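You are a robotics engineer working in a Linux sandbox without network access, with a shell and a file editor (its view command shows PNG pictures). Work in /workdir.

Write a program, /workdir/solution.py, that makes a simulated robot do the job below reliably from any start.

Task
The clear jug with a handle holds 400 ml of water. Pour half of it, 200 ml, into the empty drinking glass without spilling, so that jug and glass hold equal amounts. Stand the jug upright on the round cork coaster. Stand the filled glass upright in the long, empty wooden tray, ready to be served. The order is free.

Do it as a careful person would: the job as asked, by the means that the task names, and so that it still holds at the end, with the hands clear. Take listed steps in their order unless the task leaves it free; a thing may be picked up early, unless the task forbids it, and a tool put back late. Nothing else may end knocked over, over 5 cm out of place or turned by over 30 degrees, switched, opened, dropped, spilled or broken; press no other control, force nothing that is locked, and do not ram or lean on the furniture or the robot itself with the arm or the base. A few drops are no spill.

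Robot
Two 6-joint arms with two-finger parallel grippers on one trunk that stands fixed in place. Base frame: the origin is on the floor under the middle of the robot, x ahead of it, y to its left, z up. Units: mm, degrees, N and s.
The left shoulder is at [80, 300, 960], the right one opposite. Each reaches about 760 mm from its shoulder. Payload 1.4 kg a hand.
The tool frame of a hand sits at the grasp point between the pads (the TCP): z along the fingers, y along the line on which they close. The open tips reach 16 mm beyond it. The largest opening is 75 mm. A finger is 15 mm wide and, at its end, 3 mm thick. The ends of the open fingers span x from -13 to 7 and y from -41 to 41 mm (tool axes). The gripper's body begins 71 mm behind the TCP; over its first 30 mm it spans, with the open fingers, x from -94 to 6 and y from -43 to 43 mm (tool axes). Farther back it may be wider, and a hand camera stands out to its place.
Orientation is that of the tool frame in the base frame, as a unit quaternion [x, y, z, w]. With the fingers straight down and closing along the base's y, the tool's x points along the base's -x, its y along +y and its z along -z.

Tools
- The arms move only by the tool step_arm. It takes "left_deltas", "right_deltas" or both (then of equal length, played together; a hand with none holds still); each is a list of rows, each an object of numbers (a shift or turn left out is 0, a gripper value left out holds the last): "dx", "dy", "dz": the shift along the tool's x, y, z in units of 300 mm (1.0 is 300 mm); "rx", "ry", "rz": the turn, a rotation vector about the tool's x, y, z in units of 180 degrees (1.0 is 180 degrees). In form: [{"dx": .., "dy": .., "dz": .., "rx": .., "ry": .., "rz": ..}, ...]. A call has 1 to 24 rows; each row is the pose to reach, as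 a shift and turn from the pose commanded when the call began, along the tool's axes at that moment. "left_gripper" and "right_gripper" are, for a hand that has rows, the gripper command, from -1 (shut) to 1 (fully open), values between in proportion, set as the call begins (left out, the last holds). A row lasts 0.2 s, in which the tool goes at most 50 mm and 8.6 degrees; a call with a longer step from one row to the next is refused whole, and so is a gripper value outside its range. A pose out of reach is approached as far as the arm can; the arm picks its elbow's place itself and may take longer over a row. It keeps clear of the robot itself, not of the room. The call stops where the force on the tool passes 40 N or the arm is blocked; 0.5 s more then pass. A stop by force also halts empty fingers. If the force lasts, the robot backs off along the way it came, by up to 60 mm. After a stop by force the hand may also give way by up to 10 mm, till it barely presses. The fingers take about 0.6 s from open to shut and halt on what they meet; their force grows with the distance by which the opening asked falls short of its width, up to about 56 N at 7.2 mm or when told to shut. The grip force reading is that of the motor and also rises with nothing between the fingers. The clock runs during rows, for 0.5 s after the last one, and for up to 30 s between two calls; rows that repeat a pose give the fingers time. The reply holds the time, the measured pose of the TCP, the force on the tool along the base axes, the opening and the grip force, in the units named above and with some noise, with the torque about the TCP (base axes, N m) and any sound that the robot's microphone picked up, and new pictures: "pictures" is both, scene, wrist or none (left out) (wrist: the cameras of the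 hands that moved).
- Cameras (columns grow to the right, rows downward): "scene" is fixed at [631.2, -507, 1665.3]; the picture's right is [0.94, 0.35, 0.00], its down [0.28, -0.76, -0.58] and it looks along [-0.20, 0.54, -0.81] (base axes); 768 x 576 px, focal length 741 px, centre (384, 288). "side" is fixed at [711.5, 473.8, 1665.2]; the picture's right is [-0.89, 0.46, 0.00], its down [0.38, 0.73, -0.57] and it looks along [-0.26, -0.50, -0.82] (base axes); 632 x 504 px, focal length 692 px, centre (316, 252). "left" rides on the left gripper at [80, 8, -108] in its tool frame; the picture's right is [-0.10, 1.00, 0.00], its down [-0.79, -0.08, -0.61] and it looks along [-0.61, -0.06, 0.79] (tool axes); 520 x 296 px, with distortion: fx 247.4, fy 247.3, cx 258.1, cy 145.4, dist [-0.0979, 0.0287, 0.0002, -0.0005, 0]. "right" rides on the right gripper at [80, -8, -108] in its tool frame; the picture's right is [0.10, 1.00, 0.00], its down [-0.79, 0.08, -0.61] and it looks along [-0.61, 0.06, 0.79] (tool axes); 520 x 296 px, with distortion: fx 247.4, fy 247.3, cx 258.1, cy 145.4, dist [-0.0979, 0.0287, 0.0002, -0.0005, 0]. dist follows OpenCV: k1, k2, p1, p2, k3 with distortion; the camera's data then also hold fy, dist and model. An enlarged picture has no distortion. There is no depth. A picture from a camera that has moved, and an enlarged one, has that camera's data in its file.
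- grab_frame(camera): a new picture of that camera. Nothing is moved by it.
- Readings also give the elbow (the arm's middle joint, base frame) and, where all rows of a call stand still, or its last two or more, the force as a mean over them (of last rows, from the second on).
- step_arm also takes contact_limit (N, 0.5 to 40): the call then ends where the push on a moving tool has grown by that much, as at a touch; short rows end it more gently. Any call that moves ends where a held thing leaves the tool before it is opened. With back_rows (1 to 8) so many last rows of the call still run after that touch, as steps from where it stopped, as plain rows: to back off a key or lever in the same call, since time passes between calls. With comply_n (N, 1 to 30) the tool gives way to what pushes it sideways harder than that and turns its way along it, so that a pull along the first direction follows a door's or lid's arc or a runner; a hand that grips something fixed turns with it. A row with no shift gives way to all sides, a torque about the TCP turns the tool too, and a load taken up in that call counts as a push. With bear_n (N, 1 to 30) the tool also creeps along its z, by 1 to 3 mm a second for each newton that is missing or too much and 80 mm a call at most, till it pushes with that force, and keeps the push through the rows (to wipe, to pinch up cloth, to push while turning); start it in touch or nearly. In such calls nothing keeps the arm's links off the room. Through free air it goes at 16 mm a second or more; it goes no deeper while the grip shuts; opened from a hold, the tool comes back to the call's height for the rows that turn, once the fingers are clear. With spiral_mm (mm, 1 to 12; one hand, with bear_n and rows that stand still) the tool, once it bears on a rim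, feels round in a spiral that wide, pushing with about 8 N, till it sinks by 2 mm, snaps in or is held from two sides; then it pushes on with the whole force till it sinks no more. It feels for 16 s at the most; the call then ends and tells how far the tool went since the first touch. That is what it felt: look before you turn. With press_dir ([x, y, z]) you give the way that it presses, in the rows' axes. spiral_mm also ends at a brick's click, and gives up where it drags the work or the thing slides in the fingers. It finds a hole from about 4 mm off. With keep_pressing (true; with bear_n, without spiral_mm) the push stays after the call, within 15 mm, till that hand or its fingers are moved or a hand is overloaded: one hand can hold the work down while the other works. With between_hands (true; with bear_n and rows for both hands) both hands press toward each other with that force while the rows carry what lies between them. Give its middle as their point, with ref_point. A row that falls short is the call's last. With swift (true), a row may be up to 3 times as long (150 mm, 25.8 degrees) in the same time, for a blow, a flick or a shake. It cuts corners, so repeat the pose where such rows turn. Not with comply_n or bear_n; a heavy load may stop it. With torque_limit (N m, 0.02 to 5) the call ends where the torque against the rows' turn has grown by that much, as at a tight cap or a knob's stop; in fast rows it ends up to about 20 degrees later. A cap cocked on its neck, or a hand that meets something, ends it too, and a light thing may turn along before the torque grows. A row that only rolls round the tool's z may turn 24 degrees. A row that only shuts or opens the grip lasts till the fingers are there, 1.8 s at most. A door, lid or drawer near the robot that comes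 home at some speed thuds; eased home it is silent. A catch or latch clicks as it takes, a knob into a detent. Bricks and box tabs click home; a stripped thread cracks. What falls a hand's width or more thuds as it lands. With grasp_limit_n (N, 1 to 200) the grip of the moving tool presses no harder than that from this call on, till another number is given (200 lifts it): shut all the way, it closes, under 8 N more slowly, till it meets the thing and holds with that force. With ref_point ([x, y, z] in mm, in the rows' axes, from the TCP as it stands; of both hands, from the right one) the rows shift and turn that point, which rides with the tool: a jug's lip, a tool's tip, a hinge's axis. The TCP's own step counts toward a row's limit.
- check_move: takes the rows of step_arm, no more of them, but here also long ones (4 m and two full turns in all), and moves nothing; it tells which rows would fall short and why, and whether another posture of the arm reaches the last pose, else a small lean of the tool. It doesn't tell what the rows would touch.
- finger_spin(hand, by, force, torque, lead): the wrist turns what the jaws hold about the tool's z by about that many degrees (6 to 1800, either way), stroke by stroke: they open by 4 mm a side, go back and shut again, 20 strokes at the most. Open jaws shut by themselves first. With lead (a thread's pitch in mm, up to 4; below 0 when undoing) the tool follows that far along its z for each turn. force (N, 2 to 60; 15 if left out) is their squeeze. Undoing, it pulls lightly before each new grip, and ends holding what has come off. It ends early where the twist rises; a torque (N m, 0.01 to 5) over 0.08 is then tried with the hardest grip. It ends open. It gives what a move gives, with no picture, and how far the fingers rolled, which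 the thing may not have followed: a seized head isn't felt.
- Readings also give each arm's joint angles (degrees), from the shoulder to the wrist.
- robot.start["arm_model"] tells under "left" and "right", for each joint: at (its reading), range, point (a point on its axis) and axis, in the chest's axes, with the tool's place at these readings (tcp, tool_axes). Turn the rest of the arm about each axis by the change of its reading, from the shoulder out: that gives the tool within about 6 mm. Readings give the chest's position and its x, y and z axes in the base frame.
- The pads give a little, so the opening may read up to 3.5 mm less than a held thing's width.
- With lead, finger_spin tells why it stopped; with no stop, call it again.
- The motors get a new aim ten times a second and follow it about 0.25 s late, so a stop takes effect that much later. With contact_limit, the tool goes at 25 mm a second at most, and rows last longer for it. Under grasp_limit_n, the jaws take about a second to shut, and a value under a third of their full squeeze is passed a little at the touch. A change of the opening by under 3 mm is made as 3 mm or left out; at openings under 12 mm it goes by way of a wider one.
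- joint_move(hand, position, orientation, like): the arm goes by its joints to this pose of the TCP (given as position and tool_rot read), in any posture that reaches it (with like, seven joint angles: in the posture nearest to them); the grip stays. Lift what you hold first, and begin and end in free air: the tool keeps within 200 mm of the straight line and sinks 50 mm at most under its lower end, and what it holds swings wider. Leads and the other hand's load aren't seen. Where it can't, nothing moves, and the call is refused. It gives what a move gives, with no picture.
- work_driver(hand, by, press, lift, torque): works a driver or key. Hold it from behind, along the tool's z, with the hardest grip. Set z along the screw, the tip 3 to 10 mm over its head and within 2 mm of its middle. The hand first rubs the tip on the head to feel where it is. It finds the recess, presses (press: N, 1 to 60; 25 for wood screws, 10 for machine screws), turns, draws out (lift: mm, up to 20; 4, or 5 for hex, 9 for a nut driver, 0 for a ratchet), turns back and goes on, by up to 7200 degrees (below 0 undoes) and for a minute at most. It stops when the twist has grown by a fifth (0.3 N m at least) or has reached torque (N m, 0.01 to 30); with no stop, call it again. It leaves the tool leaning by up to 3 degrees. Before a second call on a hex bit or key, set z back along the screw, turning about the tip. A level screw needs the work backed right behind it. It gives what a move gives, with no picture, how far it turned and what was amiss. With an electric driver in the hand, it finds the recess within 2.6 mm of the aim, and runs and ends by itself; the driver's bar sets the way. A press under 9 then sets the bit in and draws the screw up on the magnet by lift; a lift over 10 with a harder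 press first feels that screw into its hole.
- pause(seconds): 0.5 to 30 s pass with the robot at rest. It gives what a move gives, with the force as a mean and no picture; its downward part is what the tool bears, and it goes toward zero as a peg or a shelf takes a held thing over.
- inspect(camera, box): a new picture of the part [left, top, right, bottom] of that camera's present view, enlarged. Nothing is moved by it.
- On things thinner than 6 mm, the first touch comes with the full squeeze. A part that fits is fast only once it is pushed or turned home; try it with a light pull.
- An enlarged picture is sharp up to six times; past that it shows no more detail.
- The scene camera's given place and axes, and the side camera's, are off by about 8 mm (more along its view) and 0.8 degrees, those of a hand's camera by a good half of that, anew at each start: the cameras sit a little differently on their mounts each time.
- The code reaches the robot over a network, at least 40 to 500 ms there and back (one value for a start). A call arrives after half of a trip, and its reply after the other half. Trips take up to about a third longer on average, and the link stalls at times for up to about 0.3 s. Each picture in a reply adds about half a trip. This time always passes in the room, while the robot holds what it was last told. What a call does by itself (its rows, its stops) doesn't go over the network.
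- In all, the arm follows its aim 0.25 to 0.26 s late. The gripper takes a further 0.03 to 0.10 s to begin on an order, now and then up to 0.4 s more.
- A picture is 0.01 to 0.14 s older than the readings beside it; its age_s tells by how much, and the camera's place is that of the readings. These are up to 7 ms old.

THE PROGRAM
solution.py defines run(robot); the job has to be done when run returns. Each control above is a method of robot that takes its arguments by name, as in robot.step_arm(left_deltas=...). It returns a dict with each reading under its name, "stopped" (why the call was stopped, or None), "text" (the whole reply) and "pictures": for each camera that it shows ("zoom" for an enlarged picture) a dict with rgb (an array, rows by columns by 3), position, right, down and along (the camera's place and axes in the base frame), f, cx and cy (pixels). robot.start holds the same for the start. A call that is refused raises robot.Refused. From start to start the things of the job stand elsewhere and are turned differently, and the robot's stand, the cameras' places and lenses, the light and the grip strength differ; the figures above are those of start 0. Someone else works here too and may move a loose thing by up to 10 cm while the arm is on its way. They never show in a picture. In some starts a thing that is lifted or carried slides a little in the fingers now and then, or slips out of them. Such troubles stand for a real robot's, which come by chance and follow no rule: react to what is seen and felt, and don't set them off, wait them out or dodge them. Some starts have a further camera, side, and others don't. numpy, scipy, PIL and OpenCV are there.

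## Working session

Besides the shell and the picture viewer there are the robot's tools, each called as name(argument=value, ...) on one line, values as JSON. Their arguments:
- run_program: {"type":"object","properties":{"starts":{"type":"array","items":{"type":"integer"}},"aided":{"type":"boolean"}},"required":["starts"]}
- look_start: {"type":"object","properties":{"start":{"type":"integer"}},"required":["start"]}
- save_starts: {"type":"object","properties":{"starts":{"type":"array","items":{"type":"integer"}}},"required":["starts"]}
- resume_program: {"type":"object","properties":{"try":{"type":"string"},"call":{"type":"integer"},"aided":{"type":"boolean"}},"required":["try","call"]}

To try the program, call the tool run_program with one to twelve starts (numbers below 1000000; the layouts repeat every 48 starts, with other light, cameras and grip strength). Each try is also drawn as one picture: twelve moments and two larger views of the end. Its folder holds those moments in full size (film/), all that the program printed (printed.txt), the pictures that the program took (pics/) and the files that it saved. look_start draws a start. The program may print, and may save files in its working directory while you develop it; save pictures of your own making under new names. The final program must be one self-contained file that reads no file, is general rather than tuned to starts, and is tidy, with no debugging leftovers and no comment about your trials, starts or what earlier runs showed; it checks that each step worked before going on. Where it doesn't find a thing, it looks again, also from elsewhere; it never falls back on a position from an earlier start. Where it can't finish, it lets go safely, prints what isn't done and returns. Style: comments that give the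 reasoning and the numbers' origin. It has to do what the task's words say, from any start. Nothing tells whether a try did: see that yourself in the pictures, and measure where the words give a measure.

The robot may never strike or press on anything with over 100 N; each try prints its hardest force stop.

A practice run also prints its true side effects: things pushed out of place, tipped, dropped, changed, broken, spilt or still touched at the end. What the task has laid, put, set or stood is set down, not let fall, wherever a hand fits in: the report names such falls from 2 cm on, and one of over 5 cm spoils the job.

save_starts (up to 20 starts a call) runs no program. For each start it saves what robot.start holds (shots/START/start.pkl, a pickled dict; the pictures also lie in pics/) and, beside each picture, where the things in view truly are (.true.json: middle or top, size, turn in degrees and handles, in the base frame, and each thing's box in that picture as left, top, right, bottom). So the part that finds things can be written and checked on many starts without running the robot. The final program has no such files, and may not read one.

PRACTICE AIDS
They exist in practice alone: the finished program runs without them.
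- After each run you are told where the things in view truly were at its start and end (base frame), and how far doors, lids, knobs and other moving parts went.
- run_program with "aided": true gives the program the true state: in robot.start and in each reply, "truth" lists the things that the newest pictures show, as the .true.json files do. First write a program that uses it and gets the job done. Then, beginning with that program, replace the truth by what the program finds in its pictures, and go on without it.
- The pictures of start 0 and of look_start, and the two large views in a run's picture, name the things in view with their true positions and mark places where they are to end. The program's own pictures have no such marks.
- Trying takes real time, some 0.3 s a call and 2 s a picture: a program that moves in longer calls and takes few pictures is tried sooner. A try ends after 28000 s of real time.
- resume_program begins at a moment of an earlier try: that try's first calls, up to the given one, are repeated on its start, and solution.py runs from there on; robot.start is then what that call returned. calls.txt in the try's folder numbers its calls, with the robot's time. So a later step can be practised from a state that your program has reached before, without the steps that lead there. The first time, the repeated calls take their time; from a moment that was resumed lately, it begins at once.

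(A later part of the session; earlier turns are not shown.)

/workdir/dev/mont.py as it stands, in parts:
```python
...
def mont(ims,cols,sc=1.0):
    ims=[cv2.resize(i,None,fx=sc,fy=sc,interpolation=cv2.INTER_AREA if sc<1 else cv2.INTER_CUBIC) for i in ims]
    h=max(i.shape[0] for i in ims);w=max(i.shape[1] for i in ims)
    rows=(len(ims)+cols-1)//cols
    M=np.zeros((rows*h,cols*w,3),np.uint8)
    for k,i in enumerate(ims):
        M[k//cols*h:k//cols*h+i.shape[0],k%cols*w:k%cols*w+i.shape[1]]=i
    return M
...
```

```bash
cd /workdir; cat dev/dbg.py dev/job_aided.py dev/base.py dev/mont.py dev/off.py dev/topv.py
```

```text
def truth(r,name):
    for t in r.get('truth',[]):
        if t['name']==name and 'centre' in t: return t
def project0(p,X):
    d=np.asarray(X,float)-p['position'];z=d@p['along'];x=d@p['right']/z;y=d@p['down']/z
    if 'dist' in p:
        k1,k2,p1,p2,k3=p['dist'];r2=x*x+y*y;k=1+k1*r2+k2*r2*r2+k3*r2**3
        x,y=x*k+2*p1*x*y+p2*(r2+2*x*x),y*k+p1*(r2+2*y*y)+2*p2*x*y
    return np.stack([p['cx']+p['f']*x,p['cy']+p.get('fy',p['f'])*y],-1)
def boxof(p,X,pad=0):
    u=project0(p,X);h,w=p['rgb'].shape[:2]
    return [int(max(0,u[:,0].min()-pad)),int(max(0,u[:,1].min()-pad)),int(min(w,u[:,0].max()+pad)),int(min(h,u[:,1].max()+pad))]
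def cube(c,r,h): return np.array([[c[0]+a*r,c[1]+b*r,c[2]+d*h] for a in(-1,1) for b in(-1,1) for d in(-1,1)])
def swing(A,T,**k): A.follow(np.linspace(A.aim,A.joints(T),30),**k)
NAMES={'jug':'water jug','glass':'tumbler','coaster':'coaster','tray':'string tray'}
class Counted:
    def __init__(s,robot): s.robot=robot;s.n=0;s.start=robot.start;s.Refused=robot.Refused
    def __getattr__(s,k):
        def f(**kw):
            s.n+=1;r=getattr(s.robot,k)(**kw)
            for l in r['text'].split('\n'):
                if 'reach' in l or 'sound' in l or 'heard' in l: print('!!',s.n,l[:200])
            return r
        return f
def run(robot):
    import pickle
    robot=Counted(robot);L,A=Arm(robot,'left'),Arm(robot,'right');P={};pl=Planner([L,A],P);log=[]
    def note(r,names=NAMES):
        for k in names:
            for t in r['truth']:
                if t['name']==NAMES[k] and ('centre' in t or k=='tray'):
                    c=t.get('centre',t.get('top'));P[k]=standing(c[0],c[1],t['yaw'],c[2]-84 if k=='jug' else 750 if k!='glass' else c[2]-46)
                    if k=='jug': P[k]=P[k]@shift(-17.5,0,0)
    note(robot.start)
    mounts={a.side:inverse(a.pose)@np.r_[np.c_[tuple(robot.start['pictures'][a.side][k] for k in('right','down','along','position'))],[[0,0,0,1]]] for a in(L,A)}
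    def shot(tag,cam,pts=None):
        p=dict(robot.start['pictures'][cam])
        if cam in mounts:
            C=(L if cam=='left' else A).pose@mounts[cam];p.update(right=C[:3,0],down=C[:3,1],along=C[:3,2],position=C[:3,3])
        b=None if pts is None else boxof(p,pts)
        r=robot.grab_frame(camera=cam) if b is None or b[2]-b[0]<20 or b[3]-b[1]<20 else robot.inspect(camera=cam,box=b)
        log.append(dict(tag=tag,cam=cam,n=robot.n,key=list(r['pictures'])[0],truth=r['truth'],left=L.pose,right=A.pose,places=dict(P)));pickle.dump(log,open('log.pkl','wb'));return r
    def around(name,pad=25):
        h={'jug':166,'glass':92,'coaster':6,'tray':40}[name];r={'jug':70,'glass':40,'coaster':50,'tray':130}[name]
        return moved(P[name],np.vstack([ring(r+pad,-pad/2),ring(r+pad,h+pad/2)]))
    def travel(arm,pose,tag=''):
        route,room=pl.route(arm,pose)
        if room.max()<5: print('route',tag,room.round())
        arm.follow(route,pace=40)
    def park(arm): travel(arm,shift(230,520*arm.sign,1000)@pointing(50*arm.sign,60),'park')
    def look(arm,name,heading,tag=''):
        pose,room=pl.viewpoint(arm,name,heading)
        if room<8: print('view',name,room)
        travel(arm,pose,'look');arm.settle();shot('look '+name+tag+' plain',arm.side);note(shot('look '+name+tag,arm.side,around(name)),[name])
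    def take(arm,name,grip,mass):
        arm.settle();arm.grip(0);arm.load_at=(inverse(grip)@WEIGHS_AT[name])[:3]
        arm.follow(np.array([arm.aim]*9),mass=mass,pace=8,learn=False);print('took',name,arm.opening)
    def put(arm,pose,opening):
        path=arm.joints(between(arm.target,pose));arm.follow(np.vstack([path,[path[-1]]*9]),mass=np.r_[[arm.mass]*len(path),np.linspace(arm.mass,0,9)],pace=6,learn=False,halts=False)
        arm.grip(opening)
    def pinch(arm,name,grip,mass):
        look(arm,name,bearing((P[name]@grip)[:3,2]));arm.grip(44)
        arm.straight(shift(0,0,48)@P[name]@grip);arm.settle();shot('over '+name+' plain',arm.side);J=P[name];note(shot('over '+name,arm.side,around(name,15)),[name])
        if name=='glass': P[name]=standing(*P[name][:2,3],bearing(J[:3,0]))
        arm.straight(P[name]@grip,pace=10);take(arm,name,grip,mass)
    def report(tag,name,exp):
        for cam in('scene','side'):
            t=truth(shot(tag,cam,moved(exp,np.vstack([ring(100,-20),ring(100,180)]))),NAMES[name])
            if t: print(tag,'d',(inverse(exp)@[*t['centre'],1]-([17.5,0,84,1] if name=='jug' else [0,0,46,1]))[:3].round(),'yaw',round(float(wrapped(t['yaw']-bearing(exp[:3,0])))),'tilt',t['tilt'],'of',round(np.degrees(np.arccos(exp[2,2].clip(-1,1)))));return t
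    for a in(L,A): a.straight(shift(*a.target[:2,3],990)@pointing(bearing(a.target[:3,3]-a.base),70))
    for a in(L,A): park(a)
    area=cube([560,-50,830],330,90)
    for cam in('scene','side'):
        note(shot('area',cam,area))
    for cam in('scene','side'):
        for k in('jug','glass'): shot('zoom '+k,cam,around(k,40))
    for k in range(3):
        if pl.handle_room(A,P['jug'],0.72)>0.8*GOOD: break
        look(A,'coaster',bearing(P['coaster'][:3,3]-A.base))
        goal=shift(0,0,6)@P['coaster'];grip,path,info=pl.turning(A,0.72,goal);print('turn',np.round(info))
        pinch(A,'jug',grip,0.72)
        A.straight(path[0]@grip,pace=8,learn=False);A.follow(A.joints(path@grip),pace=22);A.settle()
        end=shift(0,0,756-path[-1][2,3])@path[-1];report('over coaster','jug',A.pose@inverse(grip))
        put(A,shift(0,0,-2)@end@grip,44);A.straight(shift(0,0,70)@A.target,pace=15);P['jug']=end;report('on coaster','jug',end);note(dict(truth=log[-1]['truth']),['jug'])
    A.grip(75);look(A,'jug',bearing((P['jug']@HANDLE_GRIP)[:3,2]),' handle');A.grip(32)
    A.straight(P['jug']@HANDLE_GRIP@shift(0,0,-60));A.settle();shot('before handle plain','right');shot('before handle','right',moved(P['jug'],cube([50,0,90],55,70)))
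    home=P['jug'];A.straight(home@HANDLE_GRIP,pace=8);take(A,'jug',HANDLE_GRIP,0.72)
    grip=shift(78,0,101)@turn('y',5)@shift(-78,0,-101)@HANDLE_GRIP
    heading,floor,info=pl.pour(A,0.72,grip);pose,wi=pl.watch(L,A,heading,floor,grip);print('pour',heading,floor,np.round(info),np.round(wi))
    A.straight(shift(0,0,floor-home[2,3])@home@grip,pace=8,learn=False);report('lifted','jug',A.pose@inverse(grip));shot('held','right')
    del P['jug'];A.straight(pouring(P['glass'],heading,READY,floor)@grip,pace=20,halts=False)
    travel(L,pose,'watch');L.settle();shot('watch plain','left');shot('empty','left',around('glass',15));tilt=READY;true=0
    while True:
        new=tilt+(10 if true<52 else 3 if true<60 else 1.5)
        A.follow(A.joints(pouring(P['glass'],heading,np.linspace(tilt,new,6),floor)@grip),pace=12,mass=0.72-0.2*np.clip((true-64)/8,0,1));tilt=new
        if true>58: robot.pause(seconds=1.5)
        r=shot('pour','left',around('glass',15));t=truth(r,'water jug')
        if tilt<52 or true>70 or not t: shot('mouth','left',moved(P['glass'],cube([0,0,120],55,100)));t=report('t%d'%tilt,'jug',A.pose@inverse(grip))
        true=t['tilt'] if t else tilt;log[-1]['true']=true
        if true>=72 or tilt>80: break
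    robot.pause(seconds=2)
    A.follow(A.joints(pouring(P['glass'],heading,np.linspace(tilt,READY,20),floor)@grip),pace=25,mass=0.52);robot.pause(seconds=2);shot('poured','left',around('glass',15));park(L)
    yaws=np.arange(0,360,5);ends=standing(*P['coaster'][:2,3],yaws,756);room=pl.handle_room(A,ends,0.52);end=ends[(np.minimum(room,18)-0.02*abs(wrapped(yaws-heading-180))).argmax()]
    A.straight(shift(0,0,floor-756)@end@grip,pace=20,halts=False);A.settle();report('over coaster','jug',A.pose@inverse(grip))
    put(A,shift(0,0,-2)@end@grip,32);A.straight(end@HANDLE_GRIP@shift(0,0,-60),pace=10);P['jug']=end;report('on coaster','jug',end)
    A.grip(75);look(A,'jug',bearing((end@HANDLE_GRIP)[:3,2]),' after');park(A)
    room,arm,yaw,grip,spot,end_yaw,pitch=pl.serving(0.42);print('serve',round(room),arm.side,yaw,spot,end_yaw,pitch)
    look(arm,'tray',end_yaw)
    P['glass']=standing(*P['glass'][:2,3],yaw);g0=P['glass']
    look0=look
    def look(arm,name,heading,tag=''): look0(arm,name,heading,tag);P['glass']=standing(*P['glass'][:2,3],yaw)
    pinch(arm,'glass',grip,0.42)
    end=standing(*moved(P['tray'],[[*spot,0]])[0,:2],end_yaw,754);path=carrying(P['glass'],end,end_yaw-yaw,0,62,30)
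    arm.straight(path[0]@grip,pace=8,learn=False);arm.follow(arm.joints(path@grip),pace=20,halts=False);shot('held glass',arm.side);report('over tray','glass',arm.pose@inverse(grip))
    put(arm,shift(0,0,-2)@end@grip,44);arm.straight(shift(0,0,50)@arm.target,pace=12);P['glass']=end;arm.grip(75);look0(arm,'glass',end_yaw,' served');park(arm);report('in tray','glass',end)
    for cam in('scene','side'): shot('area end',cam,area)
import numpy as np, cv2, time, json, pickle
from scipy.spatial.transform import Rotation as Rot

def rotv(v): return cv2.Rodrigues(np.asarray(v,float))[0]
def logr(R): return Rot.from_matrix(R).as_rotvec()
def rz(d): return rotv([0,0,np.radians(d)])
def ry(d): return rotv([0,np.radians(d),0])
def rx(d): return rotv([np.radians(d),0,0])
def pose(R,p):
    T=np.eye(4);T[:3,:3]=R;T[:3,3]=p;return T
def inv(T): return pose(T[:3,:3].T,-T[:3,:3].T@T[:3,3])
def tool(yaw,pitch,roll=0):
    """tool z heading yaw, pitched down by pitch, rolled"""
    return rz(yaw)@ry(90+pitch)@rz(roll)
IDX=[0,1,3,4,5,6]
class Kin:
    def __init__(s,start,side):
        m=start['arm_model'][side]
        C=np.array(start['chest axes'],float).T;c=np.array(start['chest position'],float)
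        s.q0=np.array(m['at'])[IDX];s.lim=np.array(m['range'])[IDX]
        s.pt=np.array(m['point'])[IDX]@C.T+c;s.ax=np.array(m['axis'])[IDX]@C.T
        s.ax/=np.linalg.norm(s.ax,axis=1)[:,None]
        R=Rot.from_matrix(C@np.array(m['tool_axes']).T).as_matrix()
        s.T0=pose(R,C@np.array(m['tcp'])+c)
    def chain(s,q):
        R=np.eye(3);t=np.zeros(3);P=[];A=[]
        for a,p,d in zip(s.ax,s.pt,np.radians(np.asarray(q)-s.q0)):
            P.append(R@p+t);A.append(R@a)
            Ri=rotv(a*d);t=t+R@(p-Ri@p);R=R@Ri
        return pose(R,t)@s.T0,np.array(P),np.array(A)
    def fk(s,q): return s.chain(q)[0]
    def ik(s,T,q,it=40):
        q=np.array(q,float)
        for _ in range(it):
            F,P,A=s.chain(q)
            e=np.r_[T[:3,3]-F[:3,3],200*cv2.Rodrigues(T[:3,:3]@F[:3,:3].T)[0].ravel()]
            n=np.linalg.norm(e)
            if n<0.3: break
            J=np.vstack([np.cross(A,F[:3,3]-P).T,200*A.T])
            dq=np.degrees(J.T@np.linalg.solve(J@J.T+(4+n)*np.eye(6),e))
            dq*=min(1,25/np.abs(dq).max())
            q=np.clip(q+dq,s.lim[:,0],s.lim[:,1])
        return q,n
    def margin(s,q): return np.minimum(q-s.lim[:,0],s.lim[:,1]-q)
class Bot:
    def __init__(s,robot):
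        s.robot=robot;s.r=dict(robot.start);s.kin={h:Kin(robot.start,h) for h in('left','right')}
    def upd(s,r): s.r.update(r);return r
    def T(s,h): return pose(Rot.from_quat(s.r[h+'_tool_rot']).as_matrix(),s.r[h+'_position'])
    def q(s,h): return np.array(s.r[h+'_joint angles'])[IDX]
    def rows(s,h,Ts,T0=None):
        T0=s.T(h) if T0 is None else T0
        out=[]
        for T in Ts:
            D=inv(T0)@T;v=np.degrees(logr(D[:3,:3]))/180;p=D[:3,3]/300
            out.append(dict(zip(('dx','dy','dz','rx','ry','rz'),map(float,np.r_[p,v]))))
        return out
    def follow(s,h,Ts,**kw):
        T0=s.T(h)
        for k in range(0,len(Ts),24):
            r=s.upd(s.robot.step_arm(**{h+'_deltas':s.rows(h,Ts[k:k+24],T0)},**kw));T0=Ts[min(k+23,len(Ts)-1)]
            if r['stopped']: print('STOP',r['stopped']);break
        return r
    def line(s,T0,T1,mm=35,deg=7):
        v=logr(T1[:3,:3]@T0[:3,:3].T);d=T1[:3,3]-T0[:3,3]
        n=max(1,int(np.ceil(max(np.linalg.norm(d)/mm,np.degrees(np.linalg.norm(v))/deg))))
        return [pose(rotv(v*k/n)@T0[:3,:3],T0[:3,3]+d*k/n) for k in range(1,n+1)]
    def go(s,h,T,mm=35,deg=7,fix=0,**kw):
        r=s.follow(h,s.line(s.T(h),T,mm,deg),**kw)
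        for _ in range(fix): r=s.follow(h,s.line(s.T(h),T,mm,deg),**kw)
        D=inv(T)@s.T(h)
        print('go',h,'err',np.round(s.T(h)[:3,3]-T[:3,3],1),np.round(np.degrees(logr(D[:3,:3])),1),'q',s.q(h),'F',s.r[h+'_wrist_force'],s.r[h+'_ft_torque'],'op',s.r[h+'_opening'],[l for l in r['text'].split('\n') if 'reach' in l or 'sound' in l])
        return r
    def grip(s,h,mm,**kw):
        return s.upd(s.robot.step_arm(**{h+'_deltas':[{}],h+'_gripper':float(np.clip(mm/37.5-1,-1,1))},**kw))
def project(p,X):
    d=np.asarray(X,float)-p['position'];z=d@p['along'];x=d@p['right']/z;y=d@p['down']/z
    if 'dist' in p:
        k1,k2,p1,p2,k3=p['dist'];r2=x*x+y*y;k=1+k1*r2+k2*r2*r2+k3*r2**3
        x,y=x*k+2*p1*x*y+p2*(r2+2*x*x),y*k+p1*(r2+2*y*y)+2*p2*x*y
    return np.stack([p['cx']+p['f']*x,p['cy']+p.get('fy',p['f'])*y],-1)
def truth(r,name):
    for t in r.get('truth',[]):
        if t['name']==name and 'centre' in t: return t
def boxof(p,X,pad=0):
    u=project(p,X);h,w=p['rgb'].shape[:2]
    return [int(max(0,u[:,0].min()-pad)),int(max(0,u[:,1].min()-pad)),int(min(w,u[:,0].max()+pad)),int(min(h,u[:,1].max()+pad))]
def cube(c,r,h): return np.array([[c[0]+a*r,c[1]+b*r,c[2]+d*h] for a in(-1,1) for b in(-1,1) for d in(-1,1)])
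def loadpic(f):
    p=json.load(open(f[:-4]+'.json'));p={k:(np.array(v,float) if isinstance(v,list) else v) for k,v in p.items()}
    p['rgb']=cv2.imread(f)[:,:,::-1].copy();return p
def plane_view(p,O,U,V,ur,vr,s):
    u=np.arange(ur[0],ur[1],1/s);v=np.arange(vr[1],vr[0],-1/s)
    X=np.asarray(O,float)+u[None,:,None]*np.asarray(U,float)+v[:,None,None]*np.asarray(V,float)
    m=project(p,X).astype(np.float32)-0.5
    return cv2.remap(p['rgb'],m[...,0],m[...,1],cv2.INTER_CUBIC)
def grid(im,ur,vr,s,step=10):
    im=im.copy()
    for a in range(int(np.ceil(ur[0]/step))*step,ur[1],step):
        for b in range(int(np.ceil(vr[0]/step))*step,vr[1],step):
            cv2.circle(im,(int((a-ur[0])*s),int((vr[1]-b)*s)),1,(255,0,0) if a%50==0 or b%50==0 else (255,255,0),-1)
        if a%20==0: cv2.putText(im,str(a),(int((a-ur[0])*s)-10,12),0,0.4,(255,255,0))
    for b in range(int(np.ceil(vr[0]/20))*20,vr[1],20): cv2.putText(im,str(b),(0,int((vr[1]-b)*s)+4),0,0.4,(255,255,0))
    return im
def save(f,im): cv2.imwrite(f,np.ascontiguousarray(im[:,:,::-1]))
import sys,cv2,numpy as np
def mont(ims,cols,sc=1.0):
    ims=[cv2.resize(i,None,fx=sc,fy=sc,interpolation=cv2.INTER_AREA if sc<1 else cv2.INTER_CUBIC) for i in ims]
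    h=max(i.shape[0] for i in ims);w=max(i.shape[1] for i in ims)
    rows=(len(ims)+cols-1)//cols
    M=np.zeros((rows*h,cols*w,3),np.uint8)
    for k,i in enumerate(ims):
        M[k//cols*h:k//cols*h+i.shape[0],k%cols*w:k%cols*w+i.shape[1]]=i
    return M
if __name__=='__main__':
    out,cols,sc=sys.argv[1],int(sys.argv[2]),float(sys.argv[3])
    cv2.imwrite(out,mont([cv2.imread(f) for f in sys.argv[4:]],cols,sc))
import sys,pickle,json,time;sys.path.insert(0,'dev')
for f in('a_head','b_arm','c_plan'): exec(open(f'/workdir/src/{f}.py').read())
def layout(s):
    T={};d=pickle.load(open(f'/workdir/shots/{s}/start.pkl','rb'))
    for c in d['pictures']:
        for t in json.load(open(f'/workdir/shots/{s}/pics/000_{c}.true.json'))['things']:
            if 'centre' in t or t['name'] not in T: T[t['name']]=t
    P={}
    for k,n in(('jug','water jug'),('glass','tumbler'),('coaster','coaster'),('tray','string tray')):
        c=T[n].get('centre',T[n].get('top'));P[k]=standing(c[0],c[1],T[n]['yaw'])
    P['jug']=P['jug']@shift(-17.5,0,0)
    return d,P
def setup(s):
    d,P=layout(s)
    class R: start=d
    L,A=Arm(R,'left'),Arm(R,'right')
    for a in(L,A): a.aim=a.joints(shift(250,420*a.sign,1010)@pointing(30*a.sign,60))
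    return L,A,Planner([L,A],P)
np.set_printoptions(legacy='1.25')
if __name__=='__main__':
  for s in range(36):
    L,A,pl=setup(s);P=pl.places;t=time.time();out=[]
    for k in range(3):
        h=pl.handle_room(A,P['jug'],0.72);out.append('h%d'%h)
        if h>0.8*GOOD: break
        try: g,path,info=pl.turning(A,0.72,shift(0,0,6)@P['coaster'])
        except Trouble as e: out.append(str(e));break
        out.append(str(np.round(info).astype(int)));P['jug']=shift(0,0,756-path[-1][2,3])@path[-1]
    hd,fl,rm=pl.pour(A,0.72,HANDLE_GRIP);w,wi=pl.watch(L,A,hd,fl,HANDLE_GRIP)
    P['jug']=shift(0,0,6)@P['coaster']@turn('z',bearing(P['coaster'][:3,3]-A.base)-53-bearing(P['coaster'][:3,0]));sv=pl.serving(0.45)
    print(s,' '.join(out),'pour',hd,fl,np.round(rm),'watch',np.round(wi).astype(int),'serve',round(sv[0]),sv[1].side,sv[2],sv[4:],'t%.1f'%(time.time()-t))
np.set_printoptions(legacy='1.25')
import sys;sys.path.insert(0,'dev')
from base import *
from mont import mont
import os
def things(s):
    T={}
    d=pickle.load(open(f'shots/{s}/start.pkl','rb'))
    for c in d['pictures']:
        for t in json.load(open(f'shots/{s}/pics/000_{c}.true.json'))['things']:
            if 'centre' in t or t['name'] not in T: T[t['name']]=t
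    return d,T
if __name__=='__main__':
    print([(s,things(s)[1].get('practice notebook',{}).get('centre',[0,0])[:2]) for s in range(36)])
    ims=[]
    for s in(4,14,29):
        d,T=things(s)
        im=plane_view(d['pictures']['scene'],[0,0,750],[0,-1,0],[1,0,0],(-600,500),(100,1050),0.5)
        for y in range(-500,601,100):
            for x in range(100,1051,100): cv2.circle(im,(int((600-y)*.5),int((1050-x)*.5)),2,(255,0,0) if y==0 or x==500 else (255,255,0),-1)
        ims.append(im)
    save('view/m1.png',mont(ims,3))
```

```bash
cd /workdir; ls runs/021_start0 runs/021_start0/pics | head -150; cat runs/021_start0/printed.txt | tail -50
```

```text
runs/021_start0:
calls.txt
film
film.png
log.pkl
pics
printed.txt
solution.py

runs/021_start0/pics:
000_left.json
000_left.png
000_right.json
000_right.png
000_scene.json
000_scene.png
000_side.json
000_side.png
006_zoom.json
006_zoom.png
007_zoom.json
007_zoom.png
008_zoom.json
008_zoom.png
009_zoom.json
009_zoom.png
010_zoom.json
010_zoom.png
011_zoom.json
011_zoom.png
015_right.json
015_right.png
016_zoom.json
016_zoom.png
020_right.json
020_right.png
021_zoom.json
021_zoom.png
026_right.json
026_right.png
027_zoom.json
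027_zoom.png
037_zoom.json
037_zoom.png
042_zoom.json
042_zoom.png
047_right.json
047_right.png
048_zoom.json
048_zoom.png
053_right.json
053_right.png
054_zoom.json
054_zoom.png
062_zoom.json
062_zoom.png
063_right.json
063_right.png
070_left.json
070_left.png
071_zoom.json
071_zoom.png
073_zoom.json
073_zoom.png
074_zoom.json
074_zoom.png
075_zoom.json
075_zoom.png
078_zoom.json
078_zoom.png
080_zoom.json
080_zoom.png
084_zoom.json
084_zoom.png
087_zoom.json
087_zoom.png
091_zoom.json
091_zoom.png
095_zoom.json
095_zoom.png
098_zoom.json
098_zoom.png
102_zoom.json
102_zoom.png
105_zoom.json
105_zoom.png
111_zoom.json
111_zoom.png
117_zoom.json
117_zoom.png
122_zoom.json
122_zoom.png
126_right.json
126_right.png
127_zoom.json
127_zoom.png
132_left.json
132_left.png
133_zoom.json
133_zoom.png
137_left.json
137_left.png
138_zoom.json
138_zoom.png
142_left.json
142_left.png
143_zoom.json
143_zoom.png
151_left.json
151_left.png
152_zoom.json
152_zoom.png
160_left.json
160_left.png
161_zoom.json
161_zoom.png
164_zoom.json
164_zoom.png
165_zoom.json
165_zoom.png
166_zoom.json
166_zoom.png
turn [ 25.  25.  65. -80.   0.]
took jug 4.6
over coaster d [-1.  3. -2.] yaw 4 tilt 2 of 0
on coaster d [-2.  7.  0.] yaw 4 tilt 0 of 0
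took jug 14.5
pour 90 792.0 [16. 35.] [ 19. -10.  50. 225.  60.]
lifted d [-10.   3.   9.] yaw -2 tilt 9 of 1
t50 d [-3.  5.  6.] yaw -4 tilt 41 of 50
over coaster d [-9.  2.  9.] yaw -3 tilt 9 of 0
!! 98 right hand out of reach, approached as far as the arm can: row 1 (row 1: the arm can't take that pose from this posture; short by 0.0 mm and 3.0 degrees)
on coaster d [-10.  -7.   0.] yaw 15 tilt 0 of 0
route look [-18. -18.  -1.   3.   5.]
serve 22 left -30 (np.int64(-36), np.int64(0)) -10 42
took glass 7.3
over tray d [-0. -3. -2.] yaw -110 tilt 3 of 1
in tray d [2. 2. 0.] yaw -109 tilt 0 of 0
```

```bash
cd /workdir; python3 -c "
import pickle
for e in pickle.load(open('runs/021_start0/log.pkl','rb')): print(e['n'],e['tag'],e['cam'],e['key'],[ (t['name'],t.get('tilt')) for t in e['truth'] if t['name'] in ('water jug',)])
"; cat runs/021_start0/calls.txt | head -20; cd runs/021_start0/pics; python3 /workdir/dev/mont.py /workdir/view/m1.png 4 0.6 070_left.png 071_zoom.png 073_zoom.png 074_zoom.png 080_zoom.png 087_zoom.png 095_zoom.png 105_zoom.png
```

```text
5 area scene zoom [('water jug', 0)]
6 area side zoom [('water jug', 0)]
7 zoom jug scene zoom [('water jug', 0)]
8 zoom glass scene zoom [('water jug', 0)]
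9 zoom jug side zoom [('water jug', 0)]
10 zoom glass side zoom [('water jug', 0)]
13 look coaster plain right right [('water jug', 0)]
14 look coaster right zoom [('water jug', 0)]
17 look jug plain right right [('water jug', 0)]
18 look jug right zoom [('water jug', 0)]
22 over jug plain right right [('water jug', 0)]
23 over jug right zoom [('water jug', 0)]
31 over coaster scene zoom [('water jug', 2)]
35 on coaster scene zoom [('water jug', 0)]
39 look jug handle plain right right [('water jug', 0)]
40 look jug handle right zoom [('water jug', 0)]
44 before handle plain right right [('water jug', 0)]
45 before handle right zoom [('water jug', 0)]
51 lifted scene zoom [('water jug', 9)]
52 held right right [('water jug', 9)]
57 watch plain left left [('water jug', 33)]
58 empty left zoom [('water jug', 33)]
60 pour left zoom [('water jug', 41)]
61 mouth left zoom [('water jug', 41)]
62 t50 scene zoom [('water jug', 41)]
64 pour left zoom [('water jug', 51)]
66 pour left zoom [('water jug', 61)]
69 pour left zoom [('water jug', 62)]
72 pour left zoom [('water jug', 64)]
75 pour left zoom [('water jug', 65)]
78 pour left zoom [('water jug', 67)]
81 pour left zoom [('water jug', 68)]
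84 pour left zoom [('water jug', 70)]
87 pour left zoom [('water jug', 71)]
91 poured left zoom [('water jug', 33)]
96 over coaster scene zoom [('water jug', 9)]
100 on coaster scene zoom [('water jug', 0)]
104 look jug after plain right right [('water jug', 0)]
105 look jug after right zoom [('water jug', 0)]
109 look tray plain left left [('water jug', 0)]
110 look tray left zoom [('water jug', 0)]
113 look glass plain left left [('water jug', 0)]
114 look glass left zoom [('water jug', 0)]
118 over glass plain left left [('water jug', 0)]
119 over glass left zoom [('water jug', 0)]
126 held glass left left [('water jug', 0)]
127 over tray scene zoom [('water jug', 0)]
134 look glass served plain left left [('water jug', 0)]
135 look glass served left zoom [('water jug', 0)]
137 in tray scene zoom [('water jug', 0)]
138 area end scene zoom [('water jug', 0)]
139 area end side zoom [('water jug', 0)]
1 1.9 s step_arm
2 3.9 s step_arm
3 6.5 s step_arm
4 9.2 s step_arm
5 9.4 s inspect
6 9.6 s inspect
7 9.8 s inspect
8 10.0 s inspect
9 10.2 s inspect
10 10.4 s inspect
11 14.5 s step_arm
12 15.8 s step_arm
13 15.9 s grab_frame
14 16.1 s inspect
15 21.0 s step_arm
16 22.3 s step_arm
17 22.4 s grab_frame
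18 22.6 s inspect
19 23.7 s step_arm
20 25.8 s step_arm
```

View /workdir/view/m1.png

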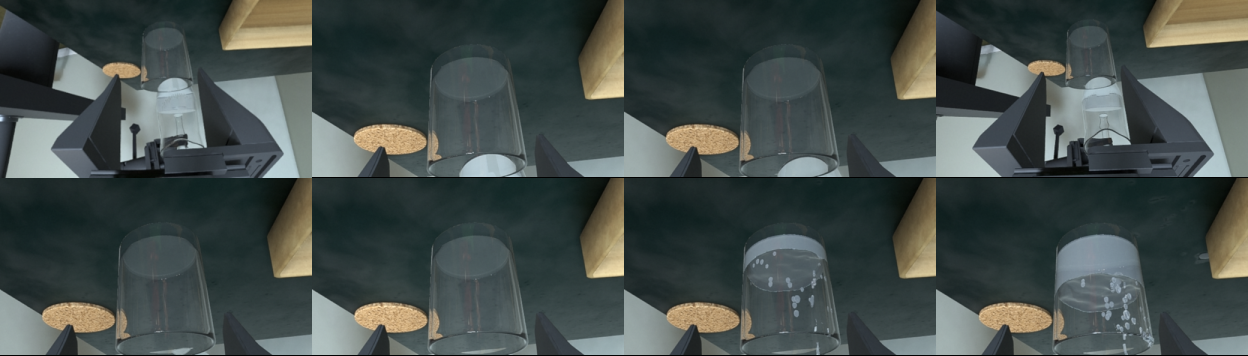

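```bash
cd /workdir/runs/021_start0/pics; python3 /workdir/dev/mont.py /workdir/view/m1.png 2 1.3 098_zoom.png 102_zoom.png 105_zoom.png 111_zoom.png; python3 -c "
import cv2
i=cv2.imread('/workdir/view/m1.png');cv2.imwrite('/workdir/view/m1.png',i[::-1,::-1])"; cat 105_zoom.json; tail -75 ../calls.txt | head -45
```

```text
{"position": [523.8, 312.8, 902.1], "right": [0.9667, -0.2474, 0.0664], "down": [-0.1159, -0.1915, 0.9746], "along": [-0.2285, -0.9498, -0.2137], "f": 467.8, "cx": 236.1, "cy": 286.4, "age_s": 0.027}65 92.5 s step_arm
66 92.6 s inspect
67 93.9 s step_arm
68 96.1 s pause
69 96.2 s inspect
70 97.7 s step_arm
71 99.8 s pause
72 100.0 s inspect
73 101.3 s step_arm
74 103.4 s pause
75 103.5 s inspect
76 104.8 s step_arm
77 107.0 s pause
78 107.1 s inspect
79 108.7 s step_arm
80 110.8 s pause
81 111.0 s inspect
82 112.7 s step_arm
83 114.8 s pause
84 114.9 s inspect
85 116.4 s step_arm
86 118.5 s pause
87 118.7 s inspect
88 121.3 s pause
89 124.5 s step_arm
90 127.2 s pause
91 127.3 s inspect
92 130.6 s step_arm
93 133.7 s step_arm
94 139.2 s step_arm
95 140.4 s step_arm
96 140.5 s inspect
97 144.0 s step_arm
98 145.5 s step_arm
99 147.9 s step_arm
100 148.0 s inspect
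101 149.1 s step_arm
102 153.3 s step_arm
103 154.5 s step_arm
104 154.6 s grab_frame
105 154.8 s inspect
106 159.4 s step_arm
107 164.1 s step_arm
108 165.3 s step_arm
109 165.4 s grab_frame
```

View /workdir/view/m1.png

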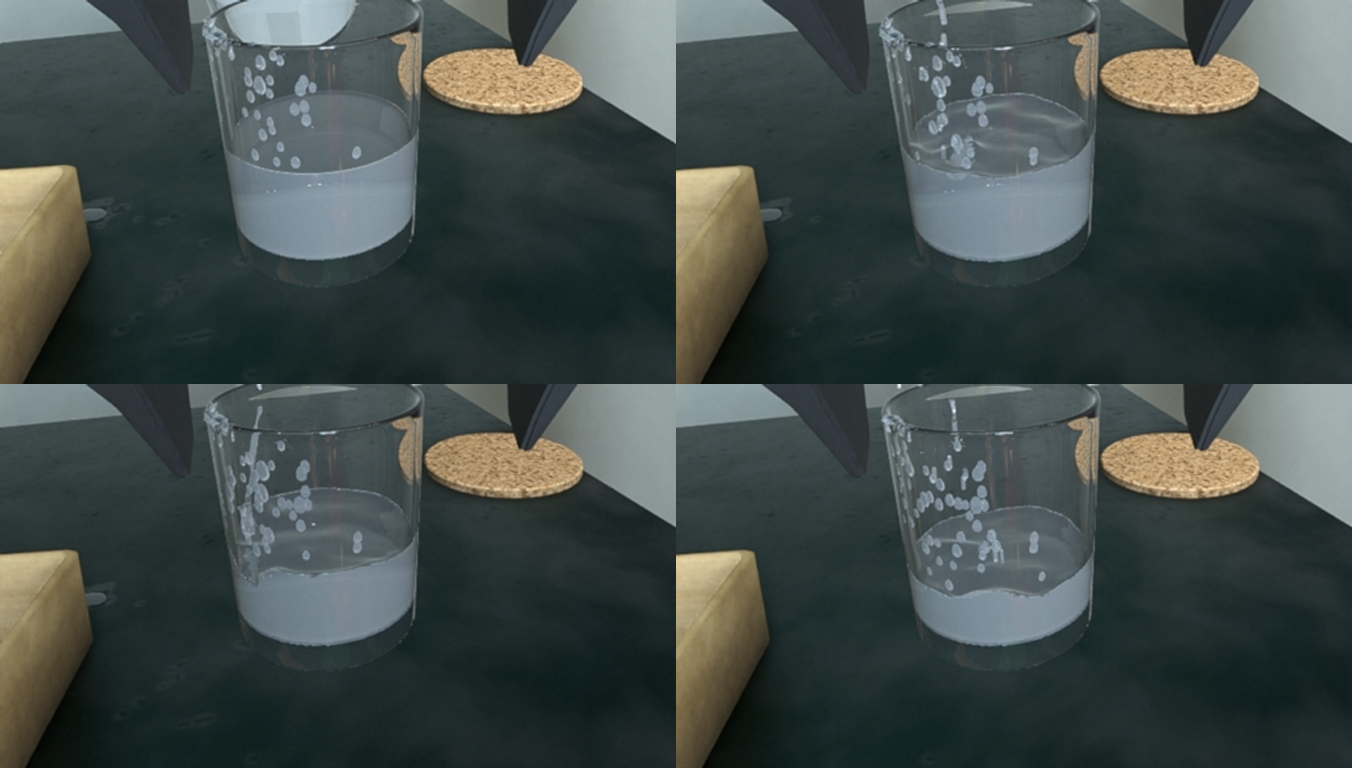

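View /workdir/runs/021_start0/film.png

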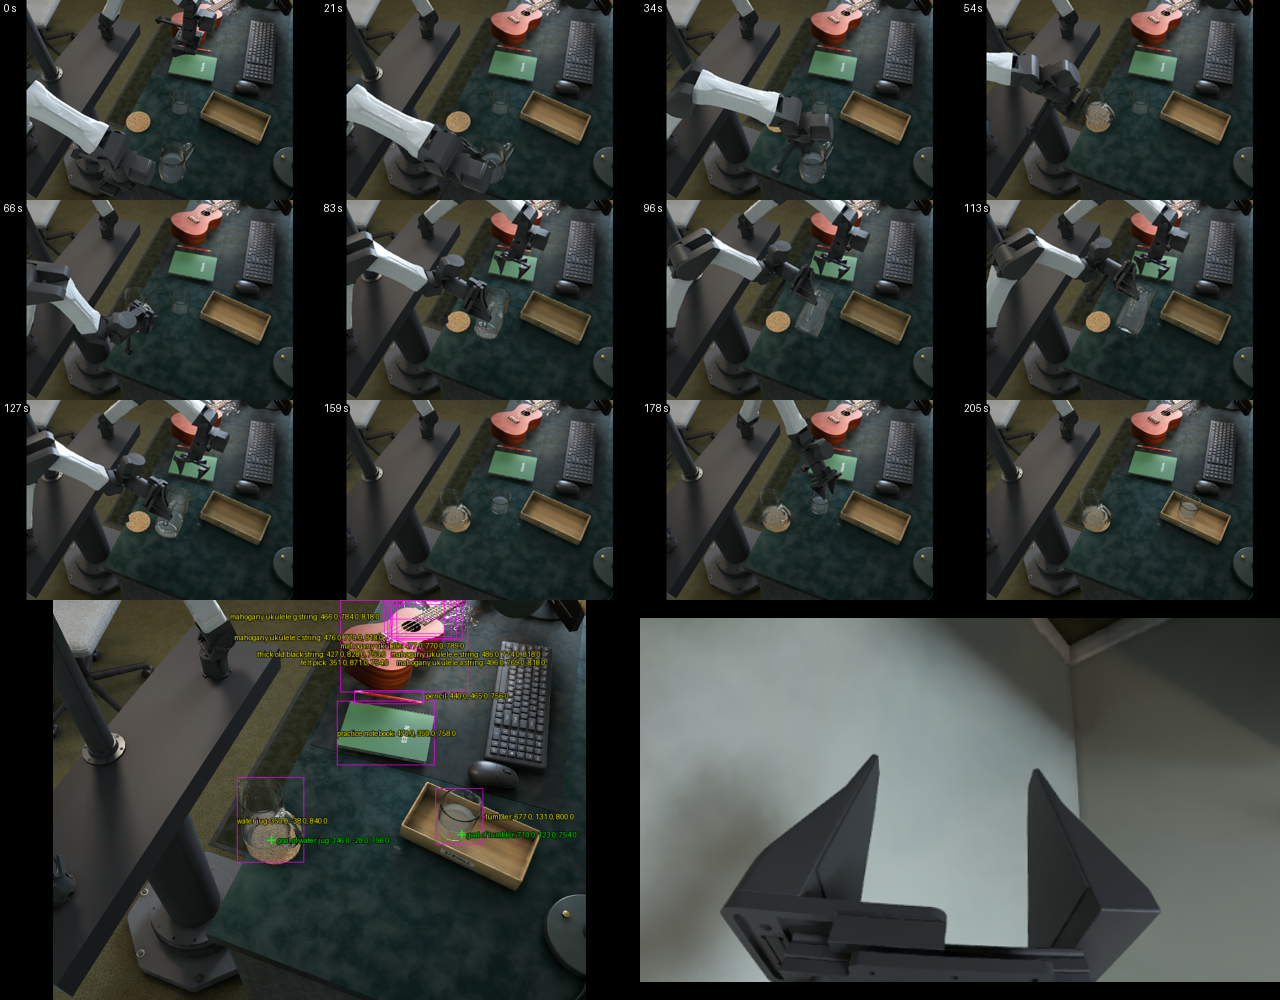

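```bash
cd /workdir/runs/021_start0/pics; python3 - <<'E'
import sys;sys.path.insert(0,'/workdir/dev')
import cv2
from mont import mont
fs='015_right 016_zoom 020_right 021_zoom 026_right 027_zoom 047_right 048_zoom 053_right 054_zoom 063_right 127_zoom'.split()
cv2.imwrite('/workdir/view/m1.png',mont([cv2.imread(f+'.png')[::-1,::-1] for f in fs],3,1))
fs='132_left 133_zoom 137_left 138_zoom 142_left 143_zoom 151_left 161_zoom 074_zoom'.split()
cv2.imwrite('/workdir/view/m2.png',mont([cv2.imread(f+'.png')[::-1,::-1] for f in fs],3,1))
E
```

```text
(no output)
```

View /workdir/view/m1.png

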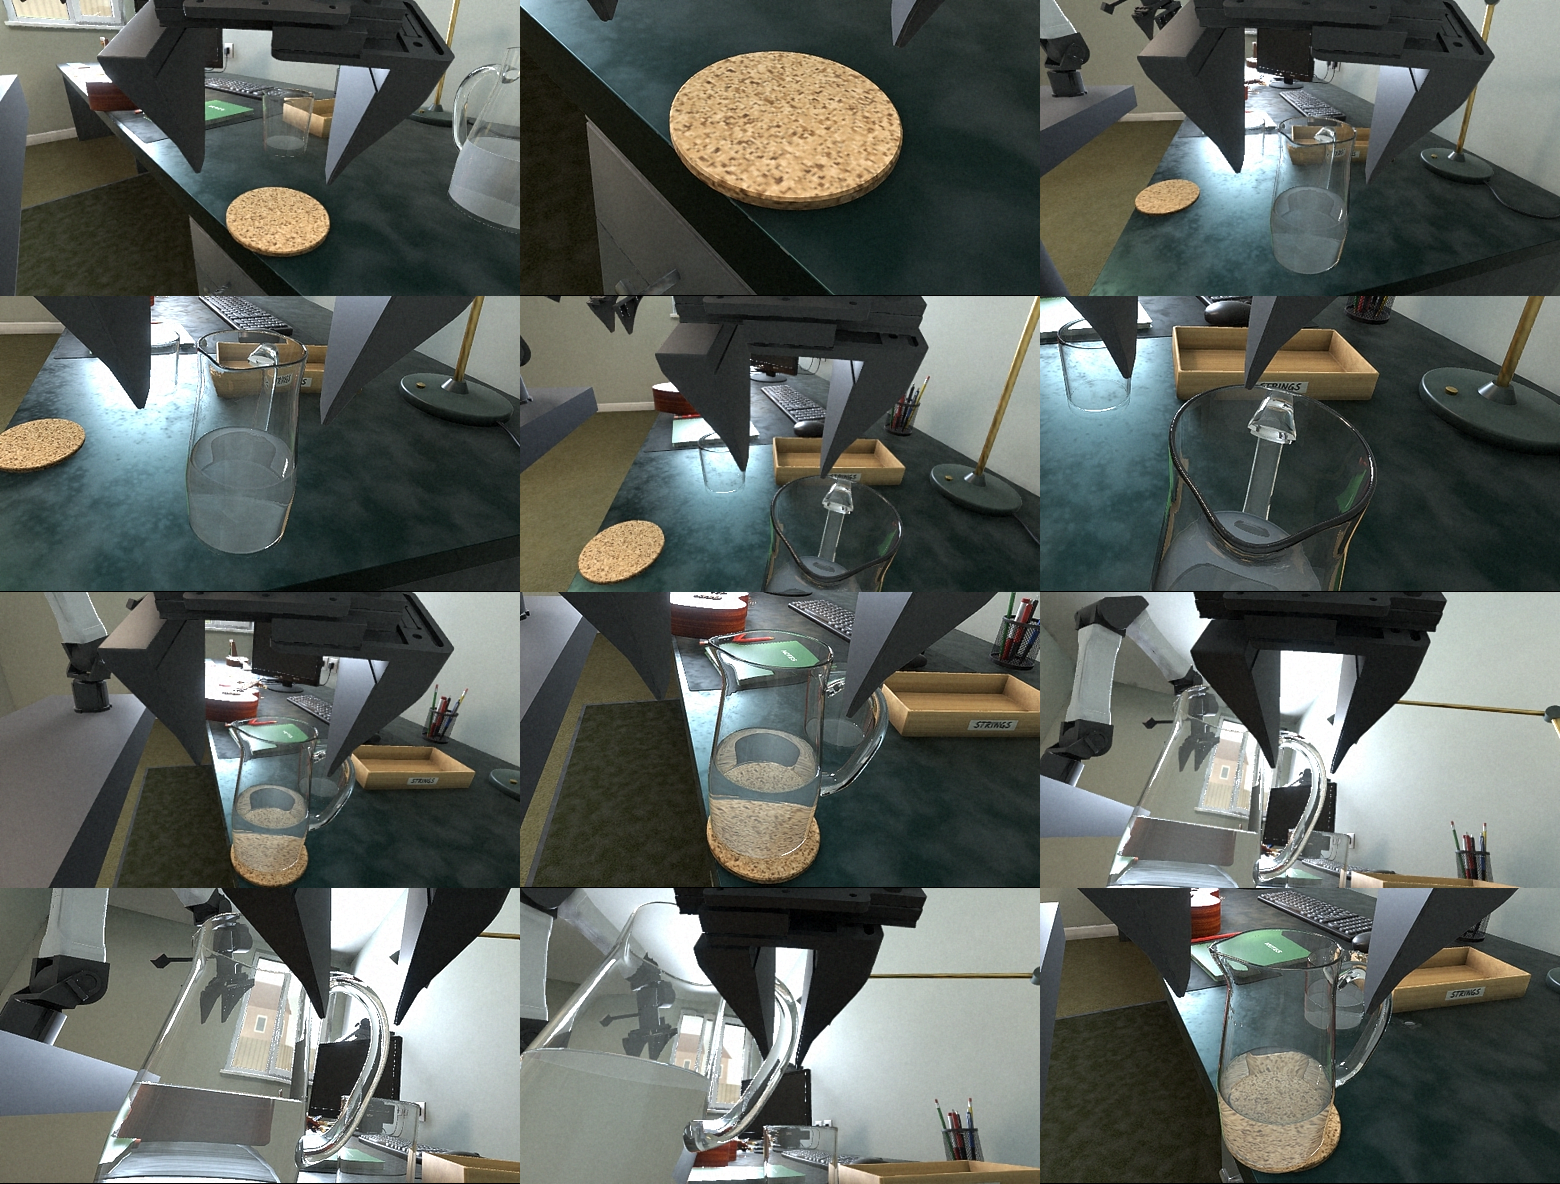

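View /workdir/view/m2.png

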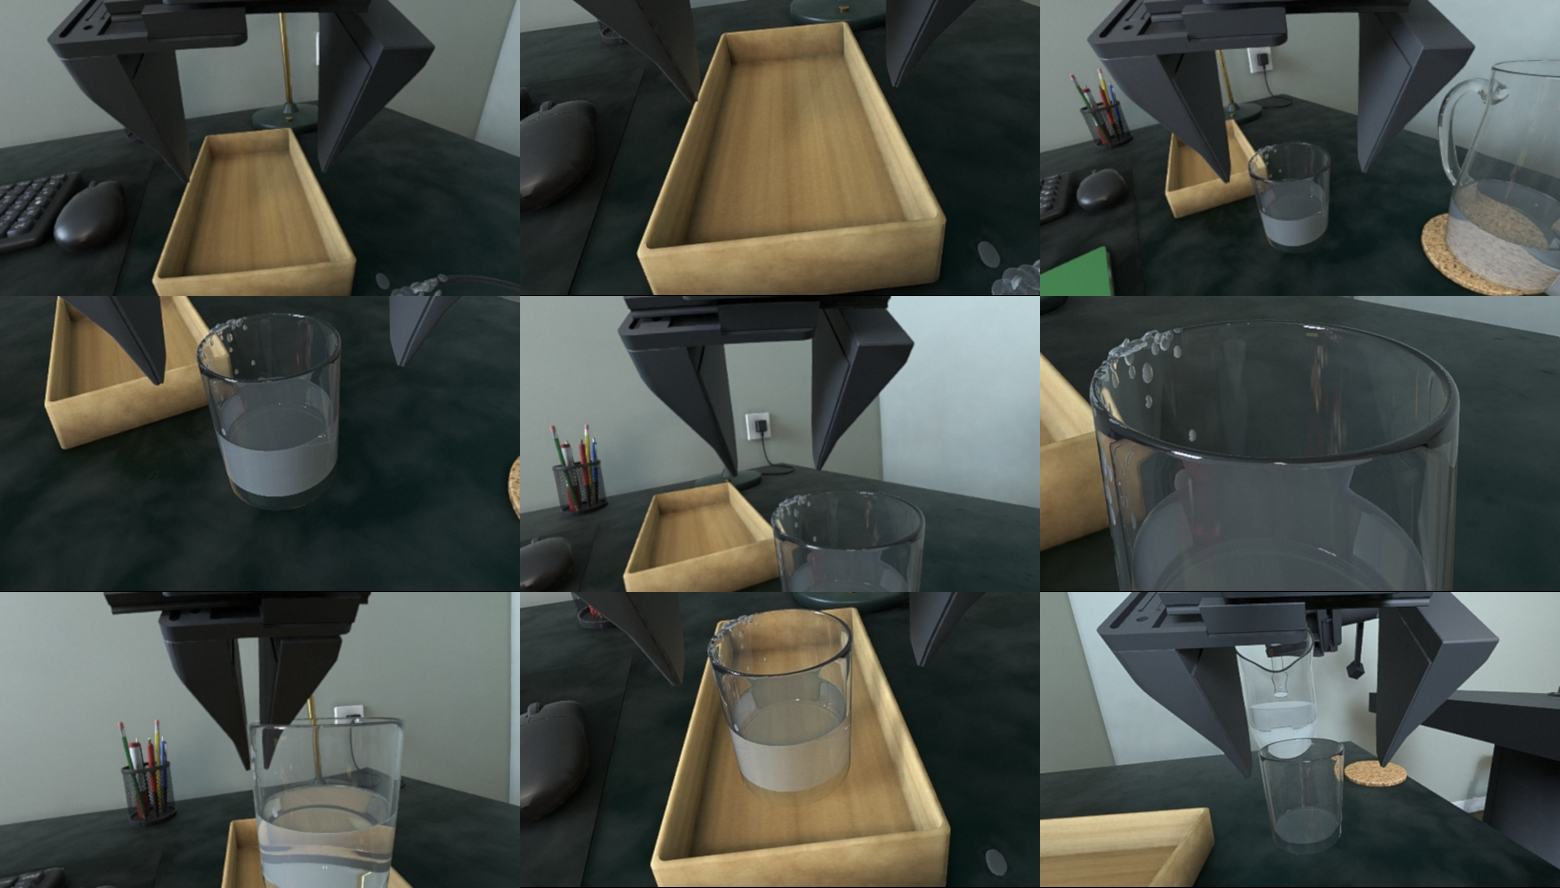

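```bash
cd /workdir/runs/021_start0/pics; python3 /workdir/dev/mont.py /workdir/view/m1.png 2 1 006_zoom.png 007_zoom.png 008_zoom.png 009_zoom.png; cd /workdir; python3 - <<'E'
import json
for t in json.load(open('shots/0/pics/000_scene.true.json'))['things']:
    if t['name'] in('water jug','tumbler','coaster','string tray'): print(t)
for s in (5,9,17):
  for t in json.load(open(f'shots/{s}/pics/000_scene.true.json'))['things']:
    if t['name'] in('water jug','tumbler'): print(t)
E
```

```text
{'name': 'water jug', 'centre': [555.0, -162.0, 834.0], 'size': [140.0, 95.0, 168.0], 'yaw': 56.0, 'tilt': 0, 'foot_top_z': [750.0, 918.0], 'handles': [[591.0, -109.0, 857.0]], 'box': [380, 407, 485, 530]}
{'name': 'tumbler', 'centre': [485.0, 93.0, 796.0], 'size': [80.0, 78.0, 92.0], 'yaw': -140.0, 'tilt': 0, 'foot_top_z': [750.0, 842.0], 'box': [416, 255, 474, 334]}
{'name': 'coaster', 'top': [347.0, -28.0, 756.0], 'size': [80.0, 80.0], 'yaw': -84.0}
{'name': 'string tray', 'top': [710.0, 123.0, 754.0], 'size': [242.0, 122.0], 'yaw': -10.0}
{'name': 'coaster', 'centre': [347.0, -28.0, 753.0], 'size': [100.0, 100.0, 6.0], 'yaw': -84.0, 'tilt': 0, 'foot_top_z': [750.0, 756.0], 'box': [287, 321, 357, 383]}
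{'name': 'string tray', 'centre': [710.0, 123.0, 770.0], 'size': [250.0, 130.0, 40.0], 'yaw': -10.0, 'tilt': 0, 'foot_top_z': [750.0, 790.0], 'box': [499, 262, 704, 418]}
{'name': 'water jug', 'centre': [567.0, -125.0, 834.0], 'size': [140.0, 95.0, 168.0], 'yaw': 143.0, 'tilt': 0, 'foot_top_z': [750.0, 918.0], 'handles': [[516.0, -86.0, 857.0]], 'box': [382, 363, 457, 504]}
{'name': 'tumbler', 'centre': [437.0, 26.0, 796.0], 'size': [80.0, 78.0, 92.0], 'yaw': 142.0, 'tilt': 0, 'foot_top_z': [750.0, 842.0], 'box': [401, 290, 454, 366]}
{'name': 'water jug', 'centre': [486.0, -180.0, 834.0], 'size': [140.0, 95.0, 168.0], 'yaw': -64.0, 'tilt': 0, 'foot_top_z': [750.0, 918.0], 'handles': [[515.0, -238.0, 857.0]], 'box': [503, 329, 603, 480]}
{'name': 'tumbler', 'centre': [296.0, 102.0, 796.0], 'size': [80.0, 78.0, 92.0], 'yaw': 106.0, 'tilt': 0, 'foot_top_z': [750.0, 842.0], 'box': [287, 315, 340, 398]}
{'name': 'water jug', 'centre': [607.0, -222.0, 834.0], 'size': [140.0, 95.0, 168.0], 'yaw': 95.0, 'tilt': 0, 'foot_top_z': [750.0, 918.0], 'handles': [[601.0, -158.0, 857.0]], 'box': [374, 416, 451, 561]}
{'name': 'tumbler', 'centre': [472.0, 74.0, 796.0], 'size': [80.0, 78.0, 92.0], 'yaw': 171.0, 'tilt': 0, 'foot_top_z': [750.0, 842.0], 'box': [391, 268, 442, 340]}
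```

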